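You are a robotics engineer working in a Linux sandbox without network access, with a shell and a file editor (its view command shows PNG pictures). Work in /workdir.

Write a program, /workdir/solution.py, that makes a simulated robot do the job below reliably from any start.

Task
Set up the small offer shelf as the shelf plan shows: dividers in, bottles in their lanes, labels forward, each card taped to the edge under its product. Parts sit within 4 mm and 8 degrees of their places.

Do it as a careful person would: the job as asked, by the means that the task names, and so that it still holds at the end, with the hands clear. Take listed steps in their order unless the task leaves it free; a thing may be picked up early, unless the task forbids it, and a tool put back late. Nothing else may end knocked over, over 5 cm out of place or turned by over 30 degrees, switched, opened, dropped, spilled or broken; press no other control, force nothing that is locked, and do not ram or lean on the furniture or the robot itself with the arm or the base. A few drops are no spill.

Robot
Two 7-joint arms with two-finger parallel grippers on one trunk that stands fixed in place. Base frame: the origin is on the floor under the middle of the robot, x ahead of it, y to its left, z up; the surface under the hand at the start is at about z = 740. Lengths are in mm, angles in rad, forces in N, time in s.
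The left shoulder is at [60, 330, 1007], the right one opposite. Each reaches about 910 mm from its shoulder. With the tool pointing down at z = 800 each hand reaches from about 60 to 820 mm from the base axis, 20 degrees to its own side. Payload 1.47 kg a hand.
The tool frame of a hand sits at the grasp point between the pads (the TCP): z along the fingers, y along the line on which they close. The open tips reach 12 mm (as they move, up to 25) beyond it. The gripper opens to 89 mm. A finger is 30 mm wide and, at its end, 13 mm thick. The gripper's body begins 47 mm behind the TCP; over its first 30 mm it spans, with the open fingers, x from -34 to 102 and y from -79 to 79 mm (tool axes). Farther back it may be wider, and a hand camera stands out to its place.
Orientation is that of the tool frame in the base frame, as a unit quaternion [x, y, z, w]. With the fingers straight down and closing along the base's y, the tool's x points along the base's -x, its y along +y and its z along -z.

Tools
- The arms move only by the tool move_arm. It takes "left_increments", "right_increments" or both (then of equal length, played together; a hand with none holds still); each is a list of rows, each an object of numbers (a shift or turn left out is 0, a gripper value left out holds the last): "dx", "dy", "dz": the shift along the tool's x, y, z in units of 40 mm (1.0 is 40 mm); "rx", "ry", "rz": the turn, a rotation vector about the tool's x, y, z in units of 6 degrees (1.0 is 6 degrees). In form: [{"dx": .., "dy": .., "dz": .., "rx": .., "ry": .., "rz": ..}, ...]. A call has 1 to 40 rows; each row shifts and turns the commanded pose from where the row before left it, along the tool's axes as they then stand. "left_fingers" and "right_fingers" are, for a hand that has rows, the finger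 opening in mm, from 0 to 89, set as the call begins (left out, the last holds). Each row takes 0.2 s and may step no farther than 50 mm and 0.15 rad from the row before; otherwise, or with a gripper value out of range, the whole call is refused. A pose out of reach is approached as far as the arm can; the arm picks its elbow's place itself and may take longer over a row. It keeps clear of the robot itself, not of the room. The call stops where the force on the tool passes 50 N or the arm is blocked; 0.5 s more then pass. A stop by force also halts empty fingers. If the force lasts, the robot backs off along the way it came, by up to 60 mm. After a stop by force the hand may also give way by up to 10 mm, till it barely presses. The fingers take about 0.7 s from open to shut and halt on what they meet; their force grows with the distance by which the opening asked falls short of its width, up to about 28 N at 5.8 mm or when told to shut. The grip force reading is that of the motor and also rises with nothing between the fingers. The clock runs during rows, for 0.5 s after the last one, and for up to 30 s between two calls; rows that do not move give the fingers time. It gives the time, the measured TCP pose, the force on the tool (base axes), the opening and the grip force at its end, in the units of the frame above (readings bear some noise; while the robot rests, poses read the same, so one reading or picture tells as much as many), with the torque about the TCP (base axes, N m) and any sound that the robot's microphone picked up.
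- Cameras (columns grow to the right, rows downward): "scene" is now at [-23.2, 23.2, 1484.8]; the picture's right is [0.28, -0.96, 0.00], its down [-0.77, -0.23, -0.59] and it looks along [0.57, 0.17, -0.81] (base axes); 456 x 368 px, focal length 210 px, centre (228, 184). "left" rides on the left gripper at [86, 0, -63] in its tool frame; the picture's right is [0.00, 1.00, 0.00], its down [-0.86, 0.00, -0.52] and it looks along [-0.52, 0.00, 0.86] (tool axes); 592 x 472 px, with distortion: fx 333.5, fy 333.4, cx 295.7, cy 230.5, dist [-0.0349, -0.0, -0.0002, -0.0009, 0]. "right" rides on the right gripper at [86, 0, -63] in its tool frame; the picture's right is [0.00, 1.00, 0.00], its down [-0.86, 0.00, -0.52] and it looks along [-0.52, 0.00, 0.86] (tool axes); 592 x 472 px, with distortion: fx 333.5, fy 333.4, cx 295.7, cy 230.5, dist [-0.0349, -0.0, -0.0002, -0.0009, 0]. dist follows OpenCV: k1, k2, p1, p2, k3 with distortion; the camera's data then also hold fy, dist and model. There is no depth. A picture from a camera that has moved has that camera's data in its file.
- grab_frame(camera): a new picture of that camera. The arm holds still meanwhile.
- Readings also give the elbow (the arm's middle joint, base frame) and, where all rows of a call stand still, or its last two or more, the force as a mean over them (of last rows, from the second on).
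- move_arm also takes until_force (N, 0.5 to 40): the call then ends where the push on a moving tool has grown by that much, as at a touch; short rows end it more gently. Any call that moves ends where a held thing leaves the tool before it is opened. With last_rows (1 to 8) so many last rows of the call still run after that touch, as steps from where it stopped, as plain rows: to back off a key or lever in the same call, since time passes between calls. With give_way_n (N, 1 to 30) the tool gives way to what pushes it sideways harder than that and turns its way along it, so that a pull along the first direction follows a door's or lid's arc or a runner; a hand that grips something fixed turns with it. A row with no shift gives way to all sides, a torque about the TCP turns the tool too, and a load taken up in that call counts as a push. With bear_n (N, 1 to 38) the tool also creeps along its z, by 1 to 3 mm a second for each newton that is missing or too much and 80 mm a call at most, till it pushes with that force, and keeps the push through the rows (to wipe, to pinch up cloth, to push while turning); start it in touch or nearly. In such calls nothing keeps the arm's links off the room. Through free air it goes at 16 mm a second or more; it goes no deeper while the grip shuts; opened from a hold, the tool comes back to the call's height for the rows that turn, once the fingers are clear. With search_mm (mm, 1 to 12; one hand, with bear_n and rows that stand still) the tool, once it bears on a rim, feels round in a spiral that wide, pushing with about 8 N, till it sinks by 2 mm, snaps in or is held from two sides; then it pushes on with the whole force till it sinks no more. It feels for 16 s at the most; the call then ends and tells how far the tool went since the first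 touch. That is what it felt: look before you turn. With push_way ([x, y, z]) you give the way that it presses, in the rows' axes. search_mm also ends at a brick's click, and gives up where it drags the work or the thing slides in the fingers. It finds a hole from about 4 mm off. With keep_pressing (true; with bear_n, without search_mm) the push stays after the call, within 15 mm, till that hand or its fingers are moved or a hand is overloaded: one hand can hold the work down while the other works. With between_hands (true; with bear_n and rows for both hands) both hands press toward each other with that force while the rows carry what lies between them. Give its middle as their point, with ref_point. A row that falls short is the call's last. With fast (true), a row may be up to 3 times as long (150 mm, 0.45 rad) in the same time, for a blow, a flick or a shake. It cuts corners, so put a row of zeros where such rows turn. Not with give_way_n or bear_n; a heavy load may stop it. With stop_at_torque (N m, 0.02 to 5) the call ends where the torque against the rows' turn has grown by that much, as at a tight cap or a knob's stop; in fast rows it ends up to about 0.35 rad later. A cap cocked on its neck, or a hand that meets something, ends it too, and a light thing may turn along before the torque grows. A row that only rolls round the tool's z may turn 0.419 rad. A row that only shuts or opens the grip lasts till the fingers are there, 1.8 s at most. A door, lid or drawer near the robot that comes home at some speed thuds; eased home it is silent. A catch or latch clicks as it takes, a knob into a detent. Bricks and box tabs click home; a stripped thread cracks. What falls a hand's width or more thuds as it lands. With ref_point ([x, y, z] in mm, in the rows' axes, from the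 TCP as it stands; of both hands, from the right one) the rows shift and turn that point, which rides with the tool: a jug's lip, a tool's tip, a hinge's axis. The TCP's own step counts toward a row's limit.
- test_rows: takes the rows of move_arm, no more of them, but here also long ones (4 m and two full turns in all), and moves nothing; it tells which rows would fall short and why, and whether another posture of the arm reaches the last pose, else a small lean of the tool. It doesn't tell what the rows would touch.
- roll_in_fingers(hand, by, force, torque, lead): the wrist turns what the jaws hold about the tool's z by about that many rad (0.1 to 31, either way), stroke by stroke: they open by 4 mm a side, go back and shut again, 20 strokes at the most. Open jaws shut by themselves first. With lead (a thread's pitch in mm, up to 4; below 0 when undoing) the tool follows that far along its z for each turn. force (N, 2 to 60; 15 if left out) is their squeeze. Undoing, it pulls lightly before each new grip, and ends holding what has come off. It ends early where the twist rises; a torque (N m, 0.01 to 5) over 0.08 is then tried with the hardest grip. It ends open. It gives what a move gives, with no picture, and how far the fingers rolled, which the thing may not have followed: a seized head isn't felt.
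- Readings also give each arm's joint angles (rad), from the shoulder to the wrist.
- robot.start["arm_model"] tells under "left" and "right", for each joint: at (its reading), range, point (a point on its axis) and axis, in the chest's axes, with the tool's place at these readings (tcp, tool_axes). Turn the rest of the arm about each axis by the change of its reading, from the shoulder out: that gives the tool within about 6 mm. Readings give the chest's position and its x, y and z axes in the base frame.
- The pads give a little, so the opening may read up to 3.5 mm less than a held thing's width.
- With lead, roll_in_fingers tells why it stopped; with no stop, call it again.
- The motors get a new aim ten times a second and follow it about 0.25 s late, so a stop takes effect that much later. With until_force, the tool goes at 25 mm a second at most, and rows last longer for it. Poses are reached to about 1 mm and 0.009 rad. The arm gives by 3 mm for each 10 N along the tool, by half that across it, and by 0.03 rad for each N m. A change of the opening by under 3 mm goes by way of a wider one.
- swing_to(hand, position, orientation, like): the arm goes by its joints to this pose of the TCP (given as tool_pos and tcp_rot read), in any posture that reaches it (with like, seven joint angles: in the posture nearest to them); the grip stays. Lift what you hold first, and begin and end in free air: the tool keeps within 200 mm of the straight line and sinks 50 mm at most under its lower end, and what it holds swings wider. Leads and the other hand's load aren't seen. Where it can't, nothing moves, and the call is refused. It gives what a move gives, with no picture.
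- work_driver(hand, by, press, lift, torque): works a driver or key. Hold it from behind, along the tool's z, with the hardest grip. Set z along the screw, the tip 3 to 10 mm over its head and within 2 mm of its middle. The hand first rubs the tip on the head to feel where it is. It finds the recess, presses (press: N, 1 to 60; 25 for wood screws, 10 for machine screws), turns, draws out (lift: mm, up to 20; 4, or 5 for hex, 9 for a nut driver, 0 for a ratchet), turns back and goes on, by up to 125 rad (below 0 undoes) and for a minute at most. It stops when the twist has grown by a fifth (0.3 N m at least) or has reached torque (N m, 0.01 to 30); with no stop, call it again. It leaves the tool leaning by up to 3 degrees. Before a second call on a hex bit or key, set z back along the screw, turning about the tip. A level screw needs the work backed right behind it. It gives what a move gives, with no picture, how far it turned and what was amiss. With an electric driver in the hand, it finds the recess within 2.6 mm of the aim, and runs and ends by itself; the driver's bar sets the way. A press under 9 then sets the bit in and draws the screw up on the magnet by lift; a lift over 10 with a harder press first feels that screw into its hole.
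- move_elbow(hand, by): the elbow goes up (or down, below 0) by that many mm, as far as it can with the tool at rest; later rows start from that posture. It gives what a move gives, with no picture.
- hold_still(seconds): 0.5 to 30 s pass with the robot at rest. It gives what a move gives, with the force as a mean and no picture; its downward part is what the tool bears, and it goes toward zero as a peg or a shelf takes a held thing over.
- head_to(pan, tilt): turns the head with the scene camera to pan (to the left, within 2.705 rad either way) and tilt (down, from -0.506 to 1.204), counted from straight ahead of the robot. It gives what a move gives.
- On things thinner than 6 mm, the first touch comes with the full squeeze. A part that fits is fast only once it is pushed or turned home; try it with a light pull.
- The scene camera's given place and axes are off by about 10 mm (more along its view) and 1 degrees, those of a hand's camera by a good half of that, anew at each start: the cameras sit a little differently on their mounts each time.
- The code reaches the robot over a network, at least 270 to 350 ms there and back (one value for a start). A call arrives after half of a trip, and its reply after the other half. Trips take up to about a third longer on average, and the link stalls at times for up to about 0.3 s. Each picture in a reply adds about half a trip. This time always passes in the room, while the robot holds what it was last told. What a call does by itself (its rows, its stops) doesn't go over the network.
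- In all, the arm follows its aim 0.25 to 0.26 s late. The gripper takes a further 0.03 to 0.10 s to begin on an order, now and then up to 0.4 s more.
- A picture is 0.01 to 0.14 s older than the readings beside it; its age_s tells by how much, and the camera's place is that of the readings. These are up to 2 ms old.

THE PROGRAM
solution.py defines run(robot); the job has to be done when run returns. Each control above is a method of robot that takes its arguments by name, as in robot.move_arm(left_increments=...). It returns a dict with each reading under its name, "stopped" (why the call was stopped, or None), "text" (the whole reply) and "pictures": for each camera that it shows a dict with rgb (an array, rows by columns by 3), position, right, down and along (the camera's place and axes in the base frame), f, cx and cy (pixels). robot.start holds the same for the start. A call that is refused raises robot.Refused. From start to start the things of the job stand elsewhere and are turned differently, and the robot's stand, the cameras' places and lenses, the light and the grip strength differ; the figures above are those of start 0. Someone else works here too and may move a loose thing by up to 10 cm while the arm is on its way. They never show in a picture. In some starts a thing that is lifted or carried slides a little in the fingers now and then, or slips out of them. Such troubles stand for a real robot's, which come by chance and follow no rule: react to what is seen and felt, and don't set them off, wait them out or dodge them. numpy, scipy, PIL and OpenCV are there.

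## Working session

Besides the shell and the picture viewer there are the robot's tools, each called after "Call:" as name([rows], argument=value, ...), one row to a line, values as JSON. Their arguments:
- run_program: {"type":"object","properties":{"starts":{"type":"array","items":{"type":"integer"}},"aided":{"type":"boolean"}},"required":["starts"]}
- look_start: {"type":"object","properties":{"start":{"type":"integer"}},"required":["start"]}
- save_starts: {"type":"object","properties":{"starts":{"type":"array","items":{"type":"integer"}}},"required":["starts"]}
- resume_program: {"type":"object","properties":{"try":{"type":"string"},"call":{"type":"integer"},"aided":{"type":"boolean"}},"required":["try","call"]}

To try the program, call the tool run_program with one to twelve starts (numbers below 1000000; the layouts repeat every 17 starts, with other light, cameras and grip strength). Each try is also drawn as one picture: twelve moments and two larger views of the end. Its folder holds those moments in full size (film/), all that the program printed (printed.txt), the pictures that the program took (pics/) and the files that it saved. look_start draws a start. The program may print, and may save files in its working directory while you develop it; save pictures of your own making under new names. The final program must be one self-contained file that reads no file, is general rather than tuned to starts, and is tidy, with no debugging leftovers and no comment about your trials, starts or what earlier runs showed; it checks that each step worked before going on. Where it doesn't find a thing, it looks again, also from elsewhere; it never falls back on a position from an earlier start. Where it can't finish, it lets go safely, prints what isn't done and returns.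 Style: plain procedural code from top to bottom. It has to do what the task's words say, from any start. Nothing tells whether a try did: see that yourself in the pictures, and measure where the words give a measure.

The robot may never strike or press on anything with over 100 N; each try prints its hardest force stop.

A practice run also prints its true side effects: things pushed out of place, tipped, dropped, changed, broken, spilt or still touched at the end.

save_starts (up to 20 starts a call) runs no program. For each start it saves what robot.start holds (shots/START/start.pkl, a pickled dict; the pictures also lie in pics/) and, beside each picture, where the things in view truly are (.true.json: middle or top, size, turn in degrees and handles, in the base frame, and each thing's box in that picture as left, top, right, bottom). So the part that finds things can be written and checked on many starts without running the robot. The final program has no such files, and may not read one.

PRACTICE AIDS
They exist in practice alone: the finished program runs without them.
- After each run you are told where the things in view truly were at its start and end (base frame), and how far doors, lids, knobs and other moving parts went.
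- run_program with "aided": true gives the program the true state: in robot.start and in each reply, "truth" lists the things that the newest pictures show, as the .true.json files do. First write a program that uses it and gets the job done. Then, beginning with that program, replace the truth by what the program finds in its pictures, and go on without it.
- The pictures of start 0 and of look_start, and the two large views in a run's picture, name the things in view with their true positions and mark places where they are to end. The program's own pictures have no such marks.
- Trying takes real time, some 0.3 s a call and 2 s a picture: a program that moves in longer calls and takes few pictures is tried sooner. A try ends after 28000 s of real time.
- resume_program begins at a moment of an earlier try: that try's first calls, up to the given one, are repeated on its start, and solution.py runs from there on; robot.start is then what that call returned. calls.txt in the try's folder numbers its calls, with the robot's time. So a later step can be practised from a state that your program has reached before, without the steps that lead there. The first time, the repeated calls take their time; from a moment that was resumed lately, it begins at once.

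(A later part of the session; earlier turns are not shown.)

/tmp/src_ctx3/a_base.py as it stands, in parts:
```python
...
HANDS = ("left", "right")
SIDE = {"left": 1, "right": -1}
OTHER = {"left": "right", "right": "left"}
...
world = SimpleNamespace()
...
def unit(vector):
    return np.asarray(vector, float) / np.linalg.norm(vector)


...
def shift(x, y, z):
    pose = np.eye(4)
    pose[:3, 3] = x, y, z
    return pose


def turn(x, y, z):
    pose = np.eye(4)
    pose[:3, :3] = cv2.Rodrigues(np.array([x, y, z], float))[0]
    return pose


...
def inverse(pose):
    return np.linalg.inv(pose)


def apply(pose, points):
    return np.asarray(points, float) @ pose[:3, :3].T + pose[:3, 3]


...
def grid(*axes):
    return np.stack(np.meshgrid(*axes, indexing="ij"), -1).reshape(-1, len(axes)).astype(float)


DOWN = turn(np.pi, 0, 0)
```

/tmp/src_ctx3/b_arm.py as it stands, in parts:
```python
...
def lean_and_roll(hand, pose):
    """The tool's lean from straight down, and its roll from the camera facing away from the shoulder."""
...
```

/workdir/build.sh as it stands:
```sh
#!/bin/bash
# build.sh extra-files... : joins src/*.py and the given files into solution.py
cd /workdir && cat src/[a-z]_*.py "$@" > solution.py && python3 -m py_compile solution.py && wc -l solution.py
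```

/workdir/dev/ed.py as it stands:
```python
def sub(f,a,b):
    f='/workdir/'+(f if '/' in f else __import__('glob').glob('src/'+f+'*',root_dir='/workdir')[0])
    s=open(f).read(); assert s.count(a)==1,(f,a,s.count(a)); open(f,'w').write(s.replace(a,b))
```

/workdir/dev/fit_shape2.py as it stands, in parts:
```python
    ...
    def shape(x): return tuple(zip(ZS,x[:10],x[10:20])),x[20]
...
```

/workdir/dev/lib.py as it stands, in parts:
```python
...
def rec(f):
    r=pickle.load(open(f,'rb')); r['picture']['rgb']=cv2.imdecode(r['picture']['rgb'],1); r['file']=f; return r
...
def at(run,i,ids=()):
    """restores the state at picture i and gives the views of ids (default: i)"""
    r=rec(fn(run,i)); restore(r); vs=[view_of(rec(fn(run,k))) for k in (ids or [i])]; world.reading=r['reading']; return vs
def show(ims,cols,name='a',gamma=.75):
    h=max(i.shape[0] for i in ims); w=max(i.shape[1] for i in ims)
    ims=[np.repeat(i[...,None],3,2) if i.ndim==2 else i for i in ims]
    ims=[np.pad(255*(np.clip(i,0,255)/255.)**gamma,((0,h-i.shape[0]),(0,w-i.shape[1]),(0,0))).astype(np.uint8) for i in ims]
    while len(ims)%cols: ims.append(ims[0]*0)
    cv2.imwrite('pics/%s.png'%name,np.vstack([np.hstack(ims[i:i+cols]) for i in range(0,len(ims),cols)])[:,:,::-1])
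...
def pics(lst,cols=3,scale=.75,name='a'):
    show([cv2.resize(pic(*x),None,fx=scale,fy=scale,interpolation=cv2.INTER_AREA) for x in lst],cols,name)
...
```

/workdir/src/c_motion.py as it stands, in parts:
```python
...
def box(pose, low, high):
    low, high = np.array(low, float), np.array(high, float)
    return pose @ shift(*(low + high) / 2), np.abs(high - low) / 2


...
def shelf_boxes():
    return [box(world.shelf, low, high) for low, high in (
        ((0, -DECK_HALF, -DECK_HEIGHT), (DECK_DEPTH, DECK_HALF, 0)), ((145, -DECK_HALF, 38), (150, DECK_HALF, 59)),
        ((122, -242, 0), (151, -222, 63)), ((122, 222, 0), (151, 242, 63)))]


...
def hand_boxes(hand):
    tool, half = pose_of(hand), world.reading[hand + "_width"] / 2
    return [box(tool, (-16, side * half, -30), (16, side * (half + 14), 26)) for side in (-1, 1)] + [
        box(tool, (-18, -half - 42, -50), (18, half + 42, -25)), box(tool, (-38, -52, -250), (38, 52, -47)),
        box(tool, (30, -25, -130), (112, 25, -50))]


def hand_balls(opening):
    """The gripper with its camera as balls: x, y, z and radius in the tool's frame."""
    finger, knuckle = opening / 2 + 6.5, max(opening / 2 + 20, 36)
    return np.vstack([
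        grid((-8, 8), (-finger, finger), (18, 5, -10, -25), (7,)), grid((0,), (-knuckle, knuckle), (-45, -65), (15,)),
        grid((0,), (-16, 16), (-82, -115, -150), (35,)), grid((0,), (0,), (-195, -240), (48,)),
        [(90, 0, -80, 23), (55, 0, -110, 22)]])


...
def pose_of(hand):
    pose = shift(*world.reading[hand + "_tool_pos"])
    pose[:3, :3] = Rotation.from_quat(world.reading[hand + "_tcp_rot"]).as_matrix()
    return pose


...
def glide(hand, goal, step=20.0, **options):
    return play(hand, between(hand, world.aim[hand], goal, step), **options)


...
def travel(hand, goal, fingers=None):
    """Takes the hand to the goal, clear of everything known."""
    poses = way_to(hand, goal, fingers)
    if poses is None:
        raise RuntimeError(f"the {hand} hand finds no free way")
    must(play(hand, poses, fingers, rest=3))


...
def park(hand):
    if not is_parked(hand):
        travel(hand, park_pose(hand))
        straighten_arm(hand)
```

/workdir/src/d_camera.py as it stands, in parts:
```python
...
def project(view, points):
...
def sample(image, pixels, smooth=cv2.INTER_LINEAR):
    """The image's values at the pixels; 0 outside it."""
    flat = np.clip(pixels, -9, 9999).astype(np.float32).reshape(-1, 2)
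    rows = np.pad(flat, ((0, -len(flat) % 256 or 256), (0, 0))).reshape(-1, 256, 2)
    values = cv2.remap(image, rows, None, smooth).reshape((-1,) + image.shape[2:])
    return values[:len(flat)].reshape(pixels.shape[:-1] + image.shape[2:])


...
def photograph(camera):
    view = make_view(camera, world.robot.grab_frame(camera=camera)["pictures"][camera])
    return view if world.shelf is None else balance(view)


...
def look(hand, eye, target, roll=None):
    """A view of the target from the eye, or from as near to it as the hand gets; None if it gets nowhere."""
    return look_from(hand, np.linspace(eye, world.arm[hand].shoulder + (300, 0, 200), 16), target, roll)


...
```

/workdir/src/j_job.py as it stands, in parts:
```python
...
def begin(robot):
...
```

View /workdir/pics/a.png

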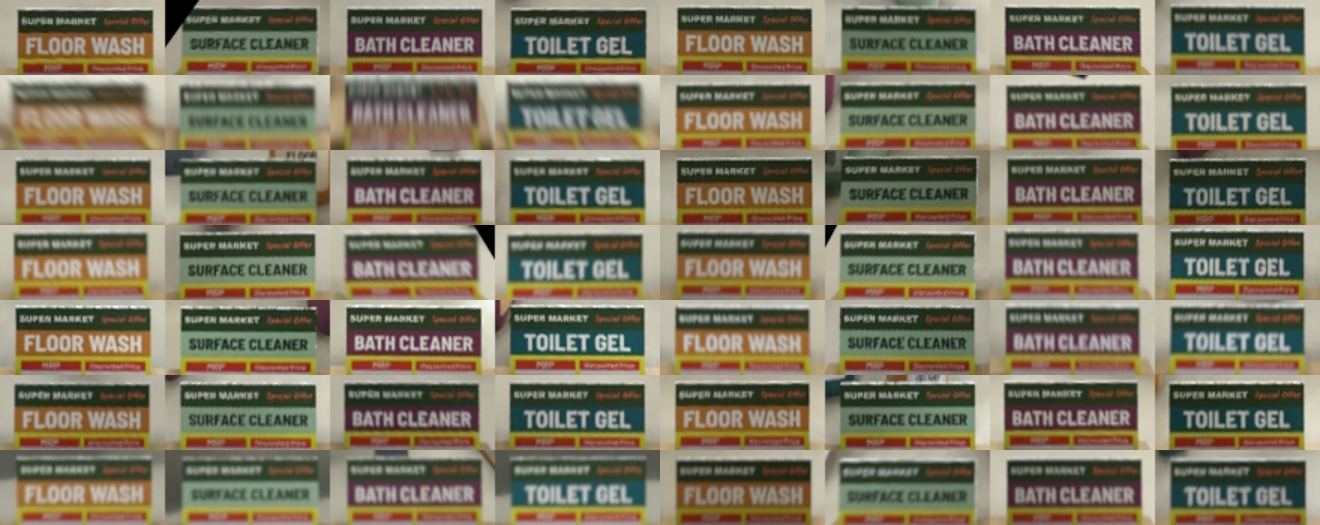

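```bash
cd /workdir; grep -B14 -m1 'TROUBLE the bottle does not' runs/021_start2/moves.txt | cut -c1-150; for s in 2 4 6 12; do echo == $s; grep '^##' runs/021_start$s/moves.txt | grep -m1 -B5 -A3 'TROUBLE the bottle does not' | cut -c4-140; done; for s in 11 12; do grep -B9 -m1 'TROUBLE a move' runs/021_start$s/moves.txt | cut -c1-160; done
cat > /tmp/t.py <<'EOF'
exec(open('/workdir/dev/lib.py').read())
pics([('021_start2',107),('021_start2',109),('021_start11',17),('021_start12',17),('021_start12',21),('021_start8',64)])
EOF
python3 /tmp/t.py
```

```text
409 move_arm t=1020.6 l 3 [ 559.7    8.8 1015.3] w 26.6 F [-0.3, 0.1, -2.7] q [0.8, 0.1, -0.3, 2.0, -0.0, 0.5, 0.1]  
410 move_arm t=1022.0 l 3 [ 558.9    6.5 1014.6] w 26.6 F [0.5, 0.2, -2.2] q [0.8, 0.1, -0.3, 2.0, -0.0, 0.5, 0.1]  
411 move_arm t=1023.4 l 3 [ 559.5    8.  1015.6] w 26.6 F [-0.8, 1.2, -2.2] q [0.8, 0.1, -0.3, 2.0, -0.0, 0.5, 0.1]  
412 move_arm t=1025.2 l 5 [ 559.1    6.3 1007.2] w 26.6 F [-0.6, -0.3, -1.5] q [0.8, 0.1, -0.3, 2.1, -0.0, 0.5, 0.1]  
413 move_arm t=1027.2 l 16 [ 559.8    7.5 1004.7] w 26.6 F [-0.6, -0.6, -0.9] q [0.8, 0.1, -0.3, 2.1, -0.0, 0.5, 0.1] stopped in row 6 (left hand): th
414 pic v108 left ['watch', 'stand_bottle', 'set_down']
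## v108 load floor wash bottle 0.79 [67] [75] d [-0.18  0.91 -3.12] [-0.07  0.03 -2.14] mid [564.83   4.48 921.26]
415 move_arm t=1029.2 l 3 [ 559.6    7.7 1015. ] w 26.6 F [0.3, 0.5, -2.4] q [0.8, 0.1, -0.3, 2.0, -0.0, 0.5, 0.1]  
416 move_arm t=1030.6 l 3 [ 559.8    7.7 1015. ] w 26.6 F [-0.5, -0.3, -2.2] q [0.8, 0.1, -0.3, 2.0, -0.0, 0.5, 0.1]  
417 move_arm t=1032.2 l 4 [ 559.7    8.2 1007.7] w 26.6 F [0.3, 0.2, -1.5] q [0.8, 0.1, -0.3, 2.1, -0.0, 0.5, 0.1]  
418 move_arm t=1034.3 l 16 [ 559.3    7.9 1004.6] w 26.6 F [0.3, -0.3, -2.4] q [0.8, 0.1, -0.3, 2.1, -0.0, 0.5, 0.1] stopped in row 6 (left hand): the
419 pic v109 left ['watch', 'stand_bottle', 'set_down']
## v109 load floor wash bottle 0.80 [67] [74] d [-0.13  0.96 -3.03] [ 0.08  0.02 -2.28] mid [564.49   4.78 921.26]
420 move_arm t=1036.3 l 3 [ 559.8    8.7 1015.2] w 26.6 F [0.1, 0.8, -2.2] q [0.8, 0.1, -0.3, 2.0, -0.0, 0.5, 0.1]  
## TROUBLE the bottle does not come to stand in its place
== 2
v105 confirm floor wash bottle 0.82 [ 44 121  98] [ 67 140 105] d [-0.19  0.05  0.03] [-0.05  0.02  0.11] mid [837.01 144.72 815.98]
v106 load floor wash bottle 0.83 [70] [74] d [-0.01 -0.42 -3.13] [-0.51  0.   -2.04] mid [559.03   6.12 944.03]
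v107 load floor wash bottle 0.79 [67] [75] d [-0.2   0.35 -3.12] [-0.2   0.12 -2.1 ] mid [563.63   3.07 921.46]
v108 load floor wash bottle 0.79 [67] [75] d [-0.18  0.91 -3.12] [-0.07  0.03 -2.14] mid [564.83   4.48 921.26]
v109 load floor wash bottle 0.80 [67] [74] d [-0.13  0.96 -3.03] [ 0.08  0.02 -2.28] mid [564.49   4.78 921.26]
TROUBLE the bottle does not come to stand in its place
v110 load floor wash bottle 0.82 [69] [74] d [ 0.    0.67 -3.17] [-0.04 -0.03 -2.39] mid [560.13   4.4  946.37]
v111 load floor wash bottle 0.78 [66] [75] d [-0.02  1.17 -3.07] [ 0.15 -0.   -1.98] mid [564.07   5.14 921.42]
v112 load floor wash bottle 0.80 [68] [75] d [ 0.32  0.8  -2.89] [ 0.1  -0.03 -2.22] mid [565.19   4.66 921.39]
== 4
v101 confirm bath cleaner bottle 0.90 [139 157 173] [144 168 197] d [ 0.02 -0.04 -0.15] [ 0.06 -0.09  0.07] mid [511.21 329.04 815.94]
v102 load bath cleaner bottle 0.83 [150] [171] d [ 0.09 -2.11  0.49] [-0.52 -0.19 -0.55] mid [610.11 -64.28 949.81]
v103 load bath cleaner bottle 0.77 [140] [172] d [ 0.31  1.75 -0.34] [ 0.6  -0.04  1.8 ] mid [647.6  -61.9  921.17]
v104 load bath cleaner bottle 0.75 [133] [168] d [-0.16 -0.61  1.75] [ 0.2  -1.14 -1.49] mid [644.7  -63.41 922.85]
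v105 load bath cleaner bottle 0.74 [132] [169] d [-0.01  0.02 -0.55] [-0.14  0.44  0.24] mid [648.69 -63.28 922.76]
TROUBLE the bottle does not come to stand in its place
v106 load bath cleaner bottle 0.82 [148] [170] d [-0.05 -0.53 -0.61] [-0.44  0.73 -0.54] mid [610.32 -62.84 947.23]
v107 load bath cleaner bottle 0.72 [131] [171] d [-0.    0.89  0.3 ] [ 0.54 -0.62  0.43] mid [645.94 -62.53 922.22]
v108 load bath cleaner bottle 0.69 [125] [172] d [ 0.16  0.18 -0.25] [0.01 0.33 0.65] mid [647.59 -63.62 921.83]
== 6
v59 confirm surface cleaner bottle 0.89 [140 147 100] [148 158 120] d [ 0.22 -0.02 -0.01] [-0.01 -0.05  0.17] mid [651.23  54.83 816.06]
v60 load surface cleaner bottle 0.85 [105] [114] d [-0.46  0.84  0.02] [0.11 0.08 1.79] mid [500.65  52.29 945.99]
v61 load surface cleaner bottle 0.68 [81] [110] d [ 4.18  5.07 -0.18] [ 2.11 -1.72  0.01] mid [592.93  49.64 921.01]
v62 load surface cleaner bottle 0.60 [73] [111] d [-0.1   0.21 -0.14] [0.11 0.02 3.51] mid [591.33  46.95 921.83]
v63 load surface cleaner bottle 0.64 [78] [111] d [-0.43 -0.16  0.39] [-0.07  0.22  1.23] mid [589.38  45.9  921.81]
TROUBLE the bottle does not come to stand in its place
v64 load surface cleaner bottle 0.85 [106] [114] d [-4.05 -4.7   0.16] [-1.99  1.55 -5.07] mid [510.07  44.05 948.09]
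v65 load surface cleaner bottle 0.75 [91] [111] d [ 2.08 -0.11  0.11] [ 0.02 -0.8  -4.02] mid [590.93  45.68 921.2 ]
v66 load surface cleaner bottle 0.77 [94] [112] d [-1.03  0.22 -0.02] [0.08 0.33 3.47] mid [591.08  46.55 921.38]
== 12
v79 confirm toilet gel bottle 0.91 [ 26 165  88] [ 34 168  96] d [-0.05  0.06 -0.06] [0.   0.06 0.23] mid [434.94 374.64 815.69]
v80 load toilet gel bottle 0.73 [75] [93] d [-2.05 -2.1   1.34] [-0.66  1.03 -0.35] mid [ 458.38 -170.65  946.99]
v81 load toilet gel bottle 0.77 [67] [77] d [ 0.06 -0.1  -0.23] [-0.19  0.03 -0.25] mid [ 539.9  -170.86  922.15]
v82 load toilet gel bottle 0.76 [65] [75] d [0.76 0.02 0.05] [-0.03 -0.22 -0.87] mid [ 541.47 -171.65  922.23]
v83 load toilet gel bottle 0.74 [64] [76] d [ 0.57  0.43 -0.34] [ 0.04 -0.16 -0.97] mid [ 540.75 -171.51  922.04]
TROUBLE the bottle does not come to stand in its place
v84 load toilet gel bottle 0.81 [83] [92] d [-0.39  2.2  -0.6 ] [0.96 0.2  0.34] mid [ 459.38 -169.25  948.28]
v85 load toilet gel bottle 0.76 [66] [77] d [ 0.63 -1.83  0.53] [-0.92 -0.21 -0.72] mid [ 539.7  -173.87  922.21]
v86 load toilet gel bottle 0.75 [65] [77] d [ 0.4  -2.21  0.11] [-0.94 -0.2  -1.12] mid [ 540.38 -171.07  921.88]
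## locate v16 divider 0.87 0.85 ([468.0, -190.4, 775.6], 0)
## locate v16 divider 0.80 0.93 ([633.8, -301.4, 775.5], 0)
## MOVE divider [  48.36 -282.26  -40.79] -> [ 78. 216.  43.]
50 move_arm t=215.4 r 32 [ 379.6 -560.3 1128.9] w 88.9 F [-0.1, 0.0, -0.6] q [-0.6, -0.3, -0.0, 1.8, -0.0, 1.6, -0.0]  
51 move_arm t=226.0 l 34 [ 468.7 -190.3  851.3] w 28.4 F [-0.4, -0.8, -0.1] q [0.5, 0.9, 0.6, 1.2, -0.5, 1.2, -1.0]  
52 pic v17 left ['take', 'move_thing', 'move_thing']
## v17 confirm divider 0.88 [114] [120] d [-0.59  0.1  -0.01] [ 0.    0.08 -0.25] mid [ 468.5  -190.85  775.59]
53 move_arm t=228.2 l 3 [ 468.9 -190.6  833.7] w 28.4 F [-0.1, 0.4, 0.1] q [0.5, 0.9, 0.6, 1.2, -0.5, 1.2, -1.0]  
54 move_arm t=231.1 l 11 [ 469.8 -190.   798.1] w 28.4 F [-1.3, 0.8, 1.1] q [0.6, 0.9, 0.6, 1.3, -0.5, 1.1, -1.0] stopped in row 10 (left hand): the force on th
## TROUBLE a move was stopped: stopped in row 10 (left hand): the force on the tool changed by as much as was asked; the commanded pose now lies on the row's li
## locate v16 divider 0.86 0.96 ([568.5, -334.0, 775.3], 0)
## MOVE divider [ 149.37 -325.09  -40.88] -> [ 78. 216.  43.]
45 move_arm t=200.1 r 40 [ 561.9 -314.   891.6] w 28.9 F [0.2, 0.2, 0.9] q [-0.7, 0.3, 0.8, 2.0, -0.5, 1.0, 1.8]  
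46 move_arm t=201.7 r 4 [ 569.6 -320.7  851.4] w 28.9 F [0.6, -0.2, -0.3] q [-0.6, 0.4, 0.8, 2.0, -0.6, 0.9, 1.9]  
47 pic v17 right ['take', 'move_thing', 'move_thing']
## v17 confirm divider 0.85 [73] [76] d [-0.94 -0.78  0.01] [-0.   -0.31 -0.08] mid [ 569.14 -333.16  775.32]
48 move_arm t=203.6 r 3 [ 571.5 -323.2  835.9] w 28.9 F [0.1, 0.6, 0.3] q [-0.6, 0.4, 0.8, 2.0, -0.6, 0.9, 1.9]  
49 move_arm t=205.0 r 3 [ 567.6 -324.6  836. ] w 28.9 F [0.4, -0.7, -0.1] q [-0.6, 0.4, 0.8, 2.1, -0.6, 0.9, 1.9]  
50 move_arm t=206.3 r 11 [ 567.  -324.1  834. ] w 28.9 F [-1.4, 0.4, 1.2] q [-0.6, 0.4, 0.7, 2.1, -0.6, 0.9, 1.9] stopped in row 2 (right hand): the force on th
## TROUBLE a move was stopped: stopped in row 2 (right hand): the force on the tool changed by as much as was asked; the commanded pose now lies on the row's li
```

View /workdir/pics/a.png

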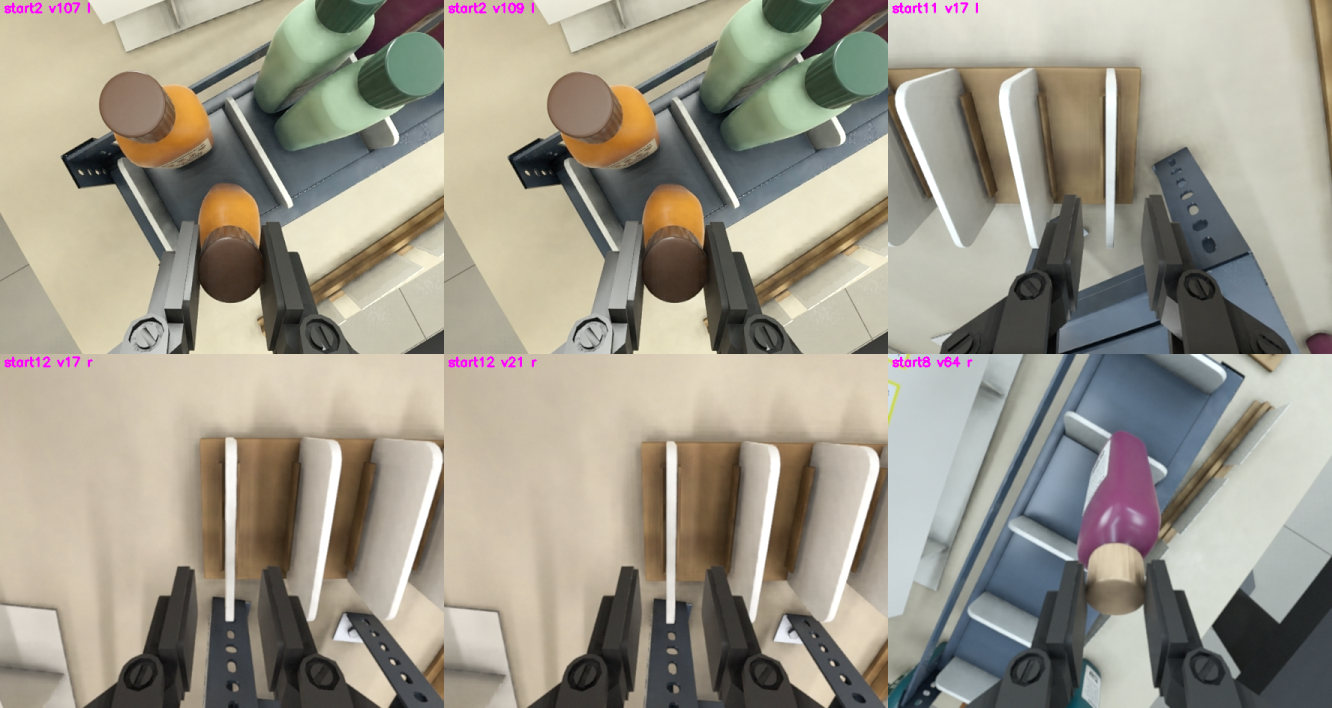

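```bash
cd /workdir; grep -B2 'TROUBLE a move' runs/021_start12/moves.txt | grep -v '^--\|TROUBLE' | cut -c1-135; grep -A9 'MOVE divider' runs/021_start12/moves.txt | sed -n '62,78p' | cut -c1-135
cat > /tmp/t.py <<'EOF'
exec(open('/workdir/dev/lib.py').read())
vs=at('021_start12',20,(17,18,19,20,10,11))
T=vs[0].rec['reading']; world.reading=T; P=pose_of('right'); print(inverse(world.shelf)@P, np.degrees(lean_and_roll('right',P)[0]))
ims=[]
for v in vs[1:5]:
    im=np.ascontiguousarray(v.rgb)
    for B,h in shelf_boxes():
        C=grid((-1,1),(-1,1),(-1,1))*h
        for i in range(8):
            for j in range(i):
                if np.sum(C[i]!=C[j])==1:
                    p=project(v,apply(B,np.linspace(C[i],C[j],30)))
                    for q in p:
                        if abs(q).max()<2000: cv2.circle(im,tuple(q.astype(int).tolist()),1,(255,0,0),-1)
    ims.append(im)
show(ims,2)
EOF
python3 /tmp/t.py
```

```text
49 move_arm t=205.0 r 3 [ 567.6 -324.6  836. ] w 28.9 F [0.4, -0.7, -0.1] q [-0.6, 0.4, 0.8, 2.1, -0.6, 0.9, 1.9]  
50 move_arm t=206.3 r 11 [ 567.  -324.1  834. ] w 28.9 F [-1.4, 0.4, 1.2] q [-0.6, 0.4, 0.7, 2.1, -0.6, 0.9, 1.9] stopped in row 2 (rig
63 move_arm t=235.2 r 3 [ 568.  -324.   836.5] w 28.9 F [0.1, -1.0, 0.2] q [0.1, 0.3, -0.1, 2.1, -0.2, 0.8, 1.7]  
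64 move_arm t=236.5 r 11 [ 567.5 -325.3  833.8] w 28.9 F [-0.2, 0.4, -0.5] q [0.1, 0.3, -0.1, 2.1, -0.2, 0.8, 1.7] stopped in row 2 (ri
76 move_arm t=263.7 r 3 [ 568.4 -324.2  835.7] w 28.9 F [0.0, -0.6, -0.3] q [0.2, 0.3, -0.1, 2.1, -0.2, 0.8, 1.6]  
77 move_arm t=265.0 r 10 [ 568.9 -323.9  833.9] w 28.9 F [-1.0, -0.2, 1.0] q [0.1, 0.3, -0.1, 2.1, -0.2, 0.8, 1.6] stopped in row 2 (ri
89 move_arm t=292.5 r 3 [ 569.1 -324.4  836.9] w 28.9 F [0.3, -0.1, 0.3] q [0.2, 0.3, -0.1, 2.1, -0.2, 0.8, 1.7]  
90 move_arm t=294.0 r 11 [ 569.2 -323.9  833.9] w 28.9 F [-0.5, -0.5, 0.1] q [0.2, 0.3, -0.1, 2.1, -0.2, 0.8, 1.7] stopped in row 3 (ri
104 move_arm t=323.9 r 3 [ 569.  -323.3  836.9] w 28.9 F [-0.1, -0.6, -0.3] q [0.2, 0.3, -0.1, 2.1, -0.2, 0.8, 1.7]  
105 move_arm t=325.2 r 11 [ 568.3 -325.   833.6] w 28.9 F [-0.1, -0.7, -0.3] q [0.2, 0.3, -0.1, 2.1, -0.2, 0.8, 1.6] stopped in row 3 (
117 move_arm t=352.8 r 3 [ 567.9 -322.6  837. ] w 28.9 F [0.8, -0.5, -0.3] q [0.2, 0.3, -0.1, 2.1, -0.2, 0.8, 1.6]  
118 move_arm t=354.1 r 11 [ 568.6 -323.5  834. ] w 28.9 F [1.5, 0.0, -0.5] q [0.2, 0.3, -0.1, 2.1, -0.2, 0.8, 1.6] stopped in row 3 (ri
118 move_arm t=354.1 r 11 [ 568.6 -323.5  834. ] w 28.9 F [1.5, 0.0, -0.5] q [0.2, 0.3, -0.1, 2.1, -0.2, 0.8, 1.6] stopped in row 3 (ri
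## TROUBLE a move was stopped: stopped in row 3 (right hand): the force on the tool changed by as much as was asked; the commanded pose
119 move_arm t=356.3 r 7 [ 568.4 -313.3  893.5] w 28.9 F [-0.7, 0.2, 0.1] q [0.2, 0.2, -0.1, 2.0, -0.2, 0.9, 1.6]  
120 move_arm t=358.9 r 9 [ 568.2 -314.1 1014. ] w 28.9 F [-0.6, 0.3, 0.0] q [0.2, 0.1, -0.1, 1.8, -0.2, 1.2, 1.6]  
--
## MOVE divider [   1.09 -346.44  -40.5 ] -> [ 78. 108.  43.]
127 move_arm t=380.9 r 24 [ 420.3 -354.8  854.8] w 28.9 F [0.1, 0.2, 0.6] q [0.4, -0.2, -0.5, 2.6, -0.2, 0.7, -1.7]  
128 pic v41 right ['take', 'move_thing', 'move_thing']
## v41 confirm divider 0.76 [66] [77] d [-0.23  0.28 -0.03] [-0.   -0.03 -0.37] mid [ 420.36 -355.54  775.65]
129 move_arm t=382.9 r 3 [ 419.9 -357.5  836.7] w 28.9 F [-0.3, 0.8, -0.1] q [0.5, -0.2, -0.5, 2.6, -0.1, 0.7, -1.7]  
130 move_arm t=384.3 r 3 [ 421.2 -354.3  835.1] w 28.9 F [0.8, -1.4, 0.2] q [0.5, -0.2, -0.5, 2.6, -0.1, 0.7, -1.7]  
131 move_arm t=387.3 r 11 [ 420.2 -356.   794.4] w 28.9 F [0.2, 0.2, -0.1] q [0.5, -0.0, -0.5, 2.6, -0.0, 0.5, -1.8]  
132 move_arm t=388.7 r 3 [ 420.1 -354.9  793.4] w 28.9 F [0.2, 0.3, -0.4] q [0.5, -0.0, -0.5, 2.6, -0.0, 0.5, -1.8]  
133 move_arm t=390.3 r 3 [ 420.2 -354.9  793.5] w 4.7 F [-0.5, 1.0, -0.6] q [0.5, -0.0, -0.5, 2.6, -0.0, 0.5, -1.8]  
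134 move_arm t=392.7 r 8 [ 420.8 -355.5  837.5] w 4.7 F [-0.2, 0.1, -0.3] q [0.4, -0.2, -0.5, 2.6, -0.1, 0.7, -1.7]  
--
## MOVE divider [ 149.22 -325.27  -40.79] -> [78.  0. 43.]
[[   0.1   -1.     0.   150.6]
 [  -1.    -0.1   -0.2 -311.7]
 [   0.2   -0.    -1.     7.7]
 [   0.     0.     0.     1. ]] [-9.8 -1.7  0. ]
```

View /workdir/pics/a.png

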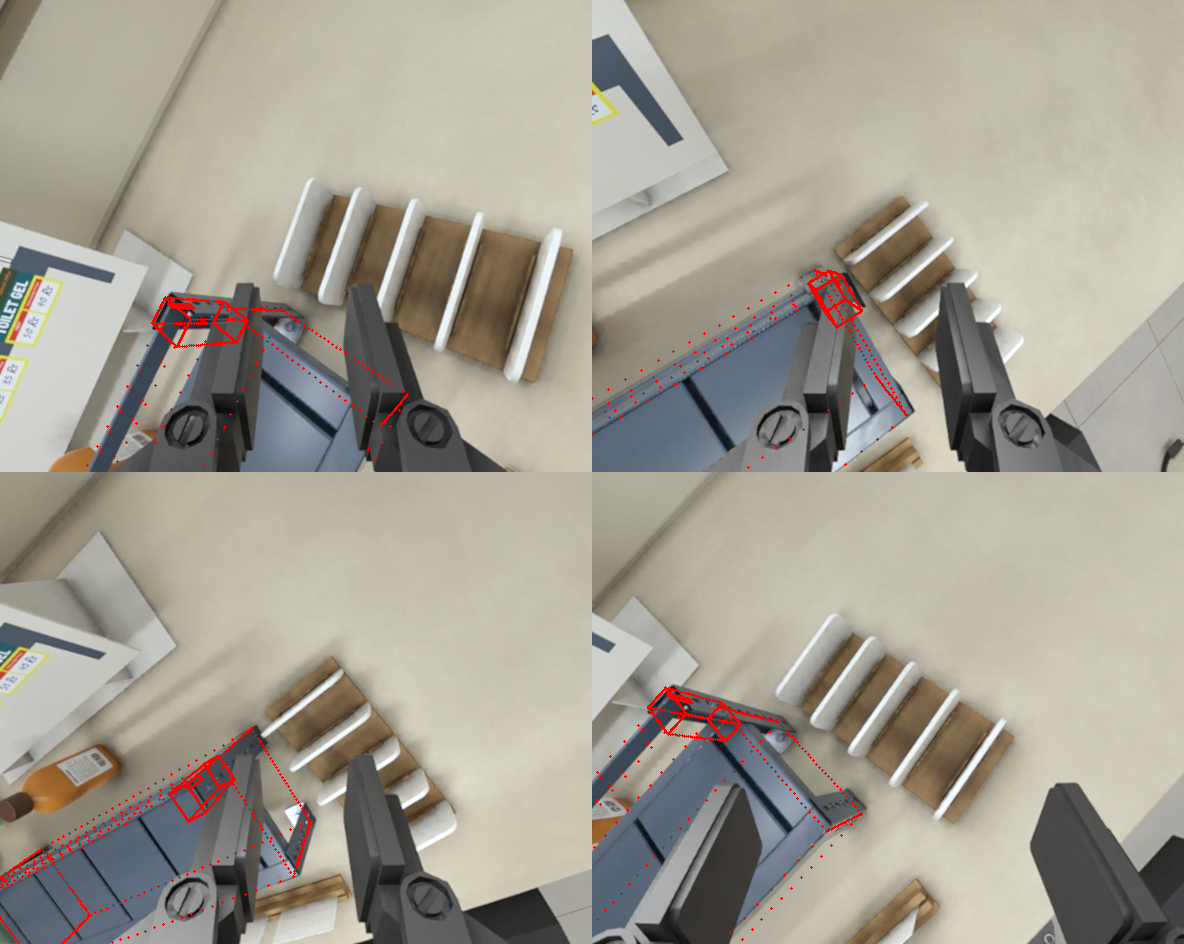

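```bash
cd /workdir; cat > /tmp/t.py <<'EOF'
exec(open('/workdir/dev/lib.py').read())
C=[]
for run in ('021_start12','021_start9','021_start6','021_start4','021_start2','021_start3'):
    for f in sorted(glob.glob('runs/%s/v*.pkl'%run)):
        r=pickle.load(open(f,'rb'))
        if r['camera']=='scene': continue
        world.reading=r['reading']; o=OTHER[r['camera']]; P=pose_of(o); p=r['picture']
        R=np.column_stack([p[k] for k in('right','down','along')]); L=(apply(P,[(0,0,0),(0,0,-170)])-p['position'])@R
        if (L[:,2]>100).all() and (np.abs(L[:,0]/L[:,2])<.75).all() and (np.abs(L[:,1]/L[:,2])<.6).all():
            e=unit(apply(inverse(P),p['position'])-(0,0,-90)); C.append((run,int(f[-7:-4]),e,L[0,2]))
print(len(C))
A=sorted(C,key=lambda c:-abs(c[2][1]))[:3]+sorted(C,key=lambda c:-abs(c[2][0]))[:3]
ims=[]
for run,i,e,d in A:
    v=at(run,i)[0]; o=OTHER[v.camera]; P=pose_of(o); print(run,i,e*10,d,world.reading[o+'_width'])
    # rectify onto the tool's plane that faces the camera
    a=0 if abs(e[1])>abs(e[0]) else 1
    Z,U=np.meshgrid(np.arange(-280,40,.7),np.arange(-130,130,.7),indexing='ij'); Q=np.zeros(Z.shape+(3,)); Q[...,2]=Z; Q[...,a]=U
    im=np.ascontiguousarray(sample(v.rgb,project(v,apply(P,Q))))
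    for b in hand_balls(world.reading[o+'_width']): cv2.circle(im,(int((b[a]+130)/.7),int((b[2]+280)/.7)),int(b[3]/.7),(255,0,0),1)
    ims.append(im)
show(ims,3,gamma=.55)
EOF
python3 /tmp/t.py
```

```text
10
021_start3 38 [-1.6 -9.8 -1.1] 289.68008 4.9
021_start3 46 [-1.7 -9.8 -1.1] 287.10891 4.9
021_start12 46 [-1.8 -9.8 -1.1] 285.75964 4.7
021_start3 147 [ 6.5 -7.5 -0.4] 277.11979 0.9
021_start6 38 [-1.9 -9.8 -1. ] 293.08369999999996 4.9
021_start9 38 [-1.8 -9.8 -1.1] 289.80601 4.7
```

View /workdir/pics/a.png

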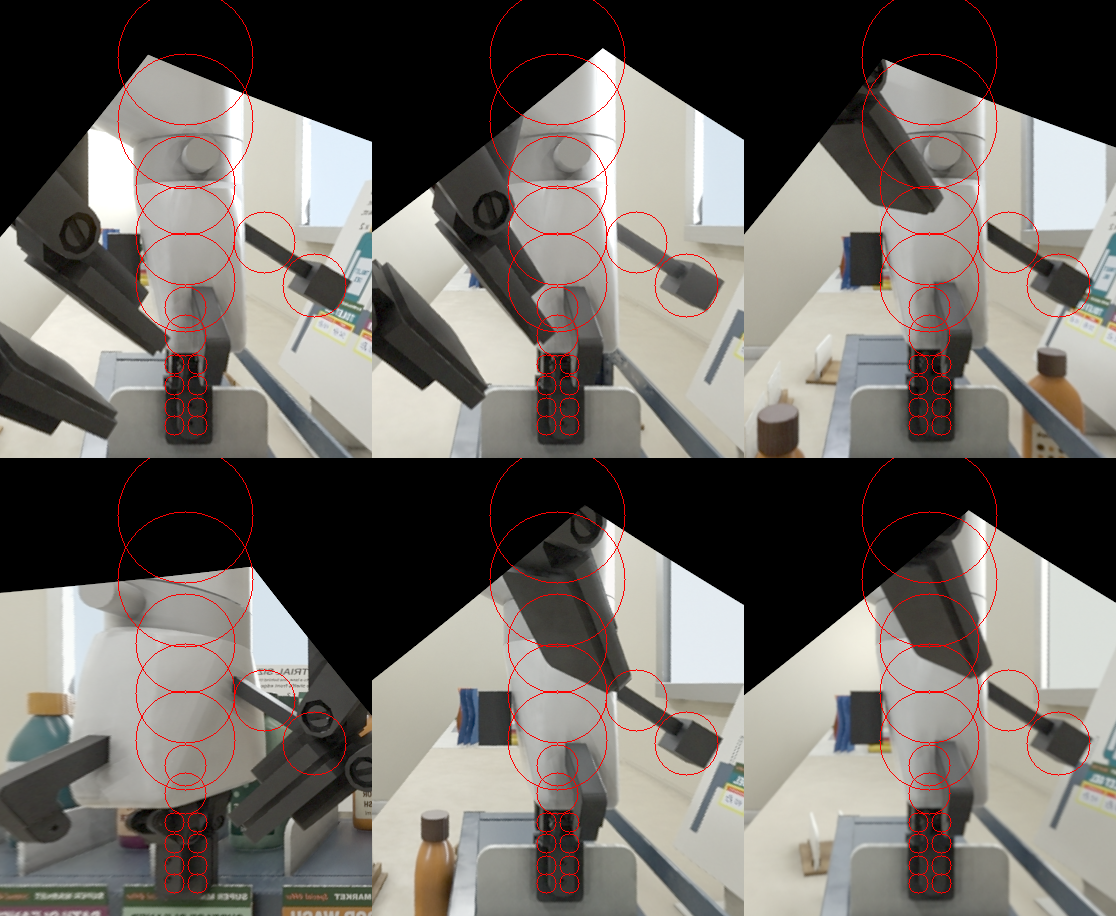

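```bash
cd /workdir; cat > dev/x_hand.py <<'EOF'


def _run(robot):
    begin(robot)
    world.unseen = [box(np.eye(4), (180, -900, 0), (1200, 900, 930)), box(np.eye(4), (680, -500, 0), (1200, 500, 1100))]
    for hand in HANDS:
        other = OTHER[hand]; s = SIDE[hand]
        park(hand); park(other)
        at = np.array([420., s * 200, 1040])
        travel(hand, shift(*at) @ DOWN)
        v = look(other, at + (0, -s * 400, 130), at + (0, 0, 90))
        print(v and v.eye)
        for yaw, w in ((-135, 89), (-90, 89), (-90, 40), (-90, 0), (-45, 0), (0, 0), (45, 40), (90, 40), (90, 0), (135, 0)):
            glide(hand, shift(*at) @ turn(0, 0, np.radians(yaw)) @ DOWN, fingers=w, rest=5)
            photograph(other)
        glide(hand, shift(*at) @ DOWN, fingers=89)
EOF
./build.sh dev/tail_log.py dev/x_hand.py
```

```text
1926 solution.py
```

Call:
run_program(starts=[0], aided=true)

```text
start 0: the program ran to its end; ended at 128 s after 52 calls; force stops 0; side effects: none; picture: runs/022_start0/film.png
truly, at the start (base frame, mm): shelf divider middle [344.0, -190.0, 775.0], turned -5.0 degrees; shelf divider middle [393.0, -194.0, 775.0], turned -5.0 degrees; shelf divider middle [443.0, -199.0, 775.0], turned -5.0 degrees; shelf divider middle [493.0, -203.0, 775.0], turned -5.0 degrees; shelf divider middle [543.0, -207.0, 775.0], turned -5.0 degrees; small floor wash bottle middle [776.0, 468.0, 816.0], turned -133.0 degrees; small floor wash bottle middle [654.0, 454.0, 816.0], turned 163.0 degrees; small surface cleaner bottle middle [698.0, 539.0, 816.0], turned -15.0 degrees; small surface cleaner bottle middle [431.0, 301.0, 816.0], turned -151.0 degrees; small bath cleaner bottle middle [664.0, 173.0, 816.0], turned 113.0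 degrees; small bath cleaner bottle middle [501.0, 426.0, 816.0], turned 168.0 degrees; small toilet gel bottle middle [419.0, 544.0, 816.0], turned 44.0 degrees; small toilet gel bottle middle [530.0, 536.0, 816.0], turned -27.0 degrees; floor wash card middle [321.0, 88.0, 778.0], turned -92.0 degrees; surface cleaner card middle [328.0, 311.0, 778.0], turned -92.0 degrees; bath cleaner card middle [317.0, -24.0, 778.0], turned -92.0 degrees
truly, at the end (base frame, mm): shelf divider middle [344.0, -190.0, 775.0], turned -5.0 degrees; shelf divider middle [393.0, -194.0, 775.0], turned -5.0 degrees; shelf divider middle [443.0, -199.0, 775.0], turned -5.0 degrees; shelf divider middle [493.0, -203.0, 775.0], turned -5.0 degrees; shelf divider middle [543.0, -207.0, 775.0], turned -5.0 degrees; small floor wash bottle middle [776.0, 468.0, 816.0], turned -133.0 degrees; small floor wash bottle middle [654.0, 454.0, 816.0], turned 163.0 degrees; small surface cleaner bottle middle [698.0, 539.0, 816.0], turned -15.0 degrees; small surface cleaner bottle middle [431.0, 301.0, 816.0], turned -151.0 degrees; small bath cleaner bottle middle [664.0, 173.0, 816.0], turned 113.0 degrees; small bath cleaner bottle middle [501.0, 426.0, 816.0], turned 168.0 degrees; small toilet gel bottle middle [419.0, 544.0, 816.0], turned 44.0 degrees; small toilet gel bottle middle [530.0, 536.0, 816.0], turned -27.0 degrees; floor wash card middle [321.0, 88.0, 778.0], turned -92.0 degrees; surface cleaner card middle [328.0, 311.0, 778.0], turned -92.0 degrees; bath cleaner card middle [317.0, -24.0, 778.0], turned -92.0 degrees
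[ 421.8 -198.1 1169.5]
[ 419.   200.8 1172.3]
[dev] real 167 s, cpu 1 s, calls 52, pictures 22, clock 128
```

```bash
cd /workdir; cat > dev/t_hand.py <<'EOF'
exec(open('/workdir/dev/lib.py').read())
ims=[]
for i in eval(sys.argv[1]):
    v=at('022_start0',i)[0]; o=OTHER[v.camera]; P=pose_of(o); e=unit(apply(inverse(P),v.eye)-(0,0,-90))
    r=unit(np.cross(e,(0,0,1)))
    Z,U=np.meshgrid(np.arange(-290,40,.8),np.arange(-135,135,.8),indexing='ij'); Q=U[...,None]*r; Q[...,2]=Z
    im=np.ascontiguousarray(sample(v.rgb,project(v,apply(P,Q))))
    for u in range(-120,121,40): cv2.line(im,(int((u+135)/.8),0),(int((u+135)/.8),412),(0,0,255) if u==0 else (90,90,200),1) if len(sys.argv)<3 else 0
    for z in range(-280,1,40): cv2.line(im,(0,int((z+290)/.8)),(340,int((z+290)/.8)),(90,90,200),1) if len(sys.argv)<3 else 0
    if len(sys.argv)>2:
        eye=apply(inverse(P),v.eye); n=np.cross(r,(0,0,1)); m=np.zeros(im.shape[:2],np.uint8)
        for b in hand_balls(world.reading[o+'_width']):
            k=(eye@n)/((eye-b[:3])@n); q=eye+(b[:3]-eye)*k; cv2.circle(m,(int((q@r+135)/.8),int((q[2]+290)/.8)),int(b[3]*k/.8),1,-1)
        im[cv2.morphologyEx(m,cv2.MORPH_GRADIENT,np.ones((2,2),np.uint8))>0]=(255,0,0)
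    cv2.putText(im,'%s w%d right=%s'%(o[0],world.reading[o+'_width'],r[:2].round(1)),(3,405),0,.5,(255,0,255),2); ims.append(im)
show(ims,4,gamma=.6)
EOF
python3 dev/t_hand.py "[1,3,4,5,6,7,9,11,12,14,18,20]"
```

```text
(no output)
```

View /workdir/pics/a.png

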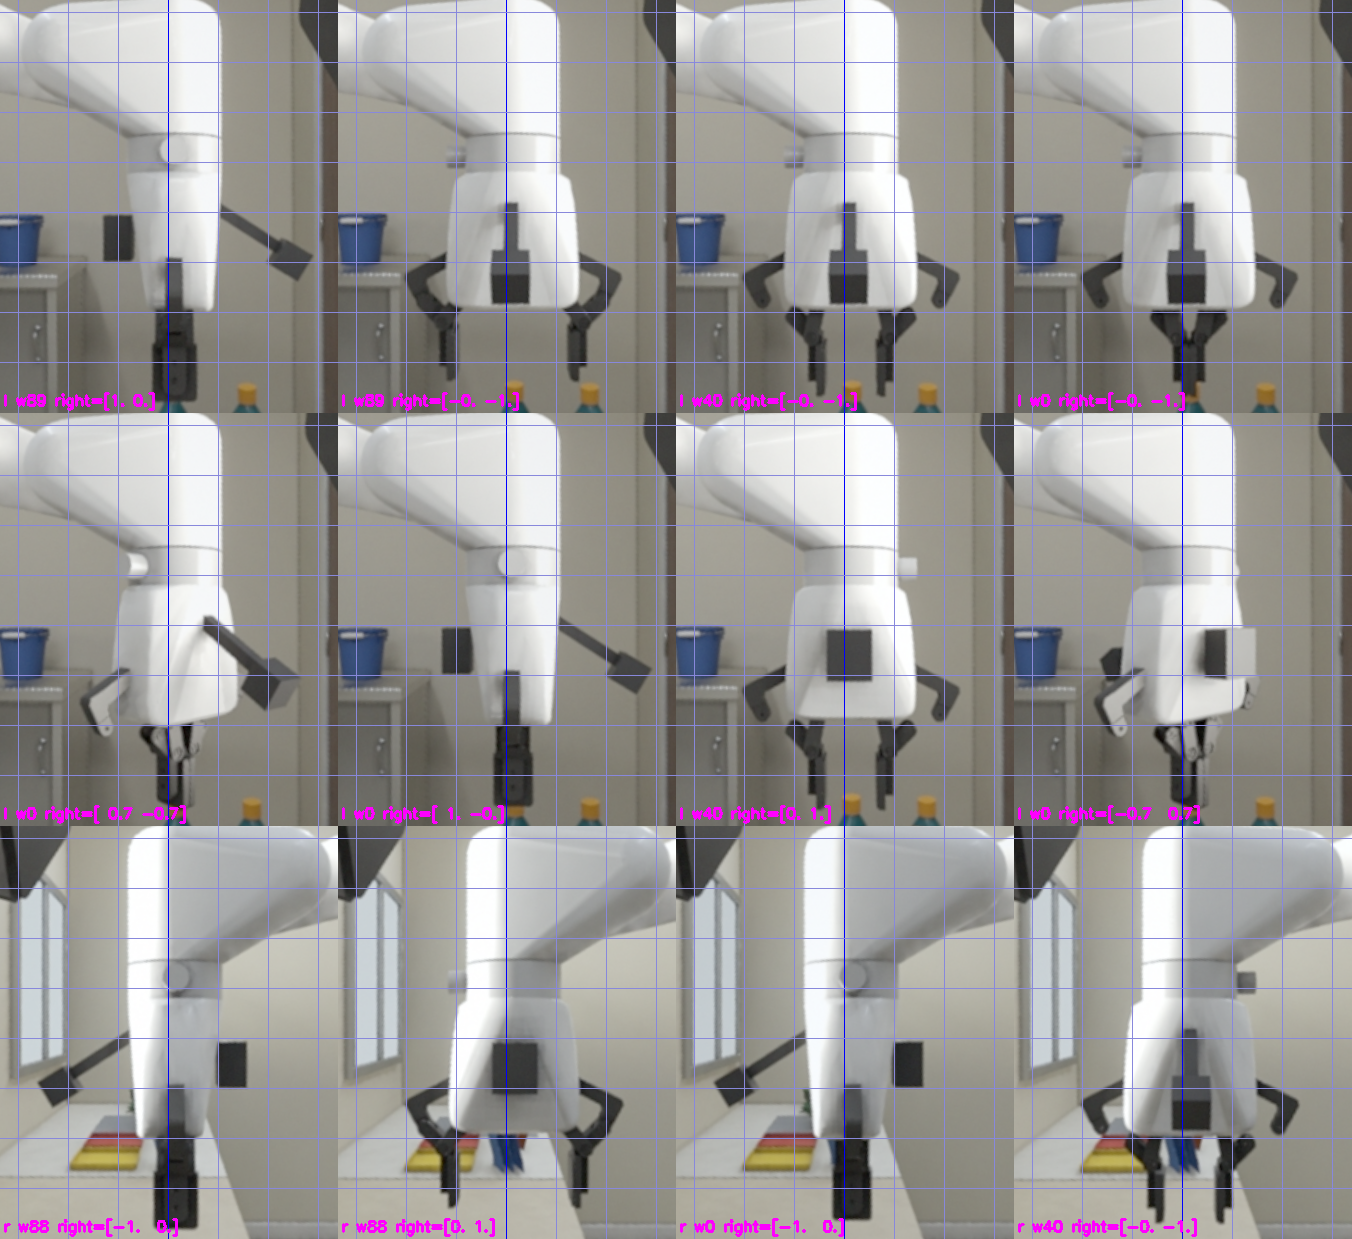

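```bash
cd /workdir; python3 - <<'EOF'
exec(open('/workdir/dev/ed.py').read())
sub('c_motion','''        box(tool, (-18, -half - 42, -50), (18, half + 42, -25)), box(tool, (-38, -52, -250), (38, 52, -47)),
        box(tool, (30, -25, -130), (112, 25, -50))]
''','''        box(tool, low, high) for low, high in (
            ((-18, -half - 34, -50), (18, half + 34, -20)), ((-38, -54, -290), (38, 54, -44)),
            ((-10, -88, -88), (10, 88, -42)), ((-58, -19, -130), (112, 19, -62)))]
''')
sub('c_motion','''    finger, knuckle = opening / 2 + 6.5, max(opening / 2 + 20, 36)
    return np.vstack([
        grid((-8, 8), (-finger, finger), (18, 5, -10, -25), (7,)), grid((0,), (-knuckle, knuckle), (-45, -65), (15,)),
        grid((0,), (-16, 16), (-82, -115, -150), (35,)), grid((0,), (0,), (-195, -240), (48,)),
        [(90, 0, -80, 23), (55, 0, -110, 22)]])
''','''    finger, knuckle = opening / 2 + 6.5, opening / 2 + 19
    return np.vstack([
        grid((-9, 9), (-finger, finger), (18, 6, -7, -20), (7,)), grid((0,), (-knuckle, knuckle), (-36, -55), (15,)),
        grid((-12, 12), range(-40, 41, 20), (-57,), (12,)), grid((0,), (-20, 20), (-80, -105), (32,)),
        grid((0,), (-14, 14), (-145,), (38,)), grid((0,), (0,), (-195, -240), (48,)),
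        [(-37, 0, -93, 23), (-37, 0, -110, 22), (94, 0, -81, 23), (58, 0, -110, 20)]])
''')
EOF
python3 dev/t_hand.py "[1,3,4,5,6,7,9,11]" 1
```

```text
(no output)
```

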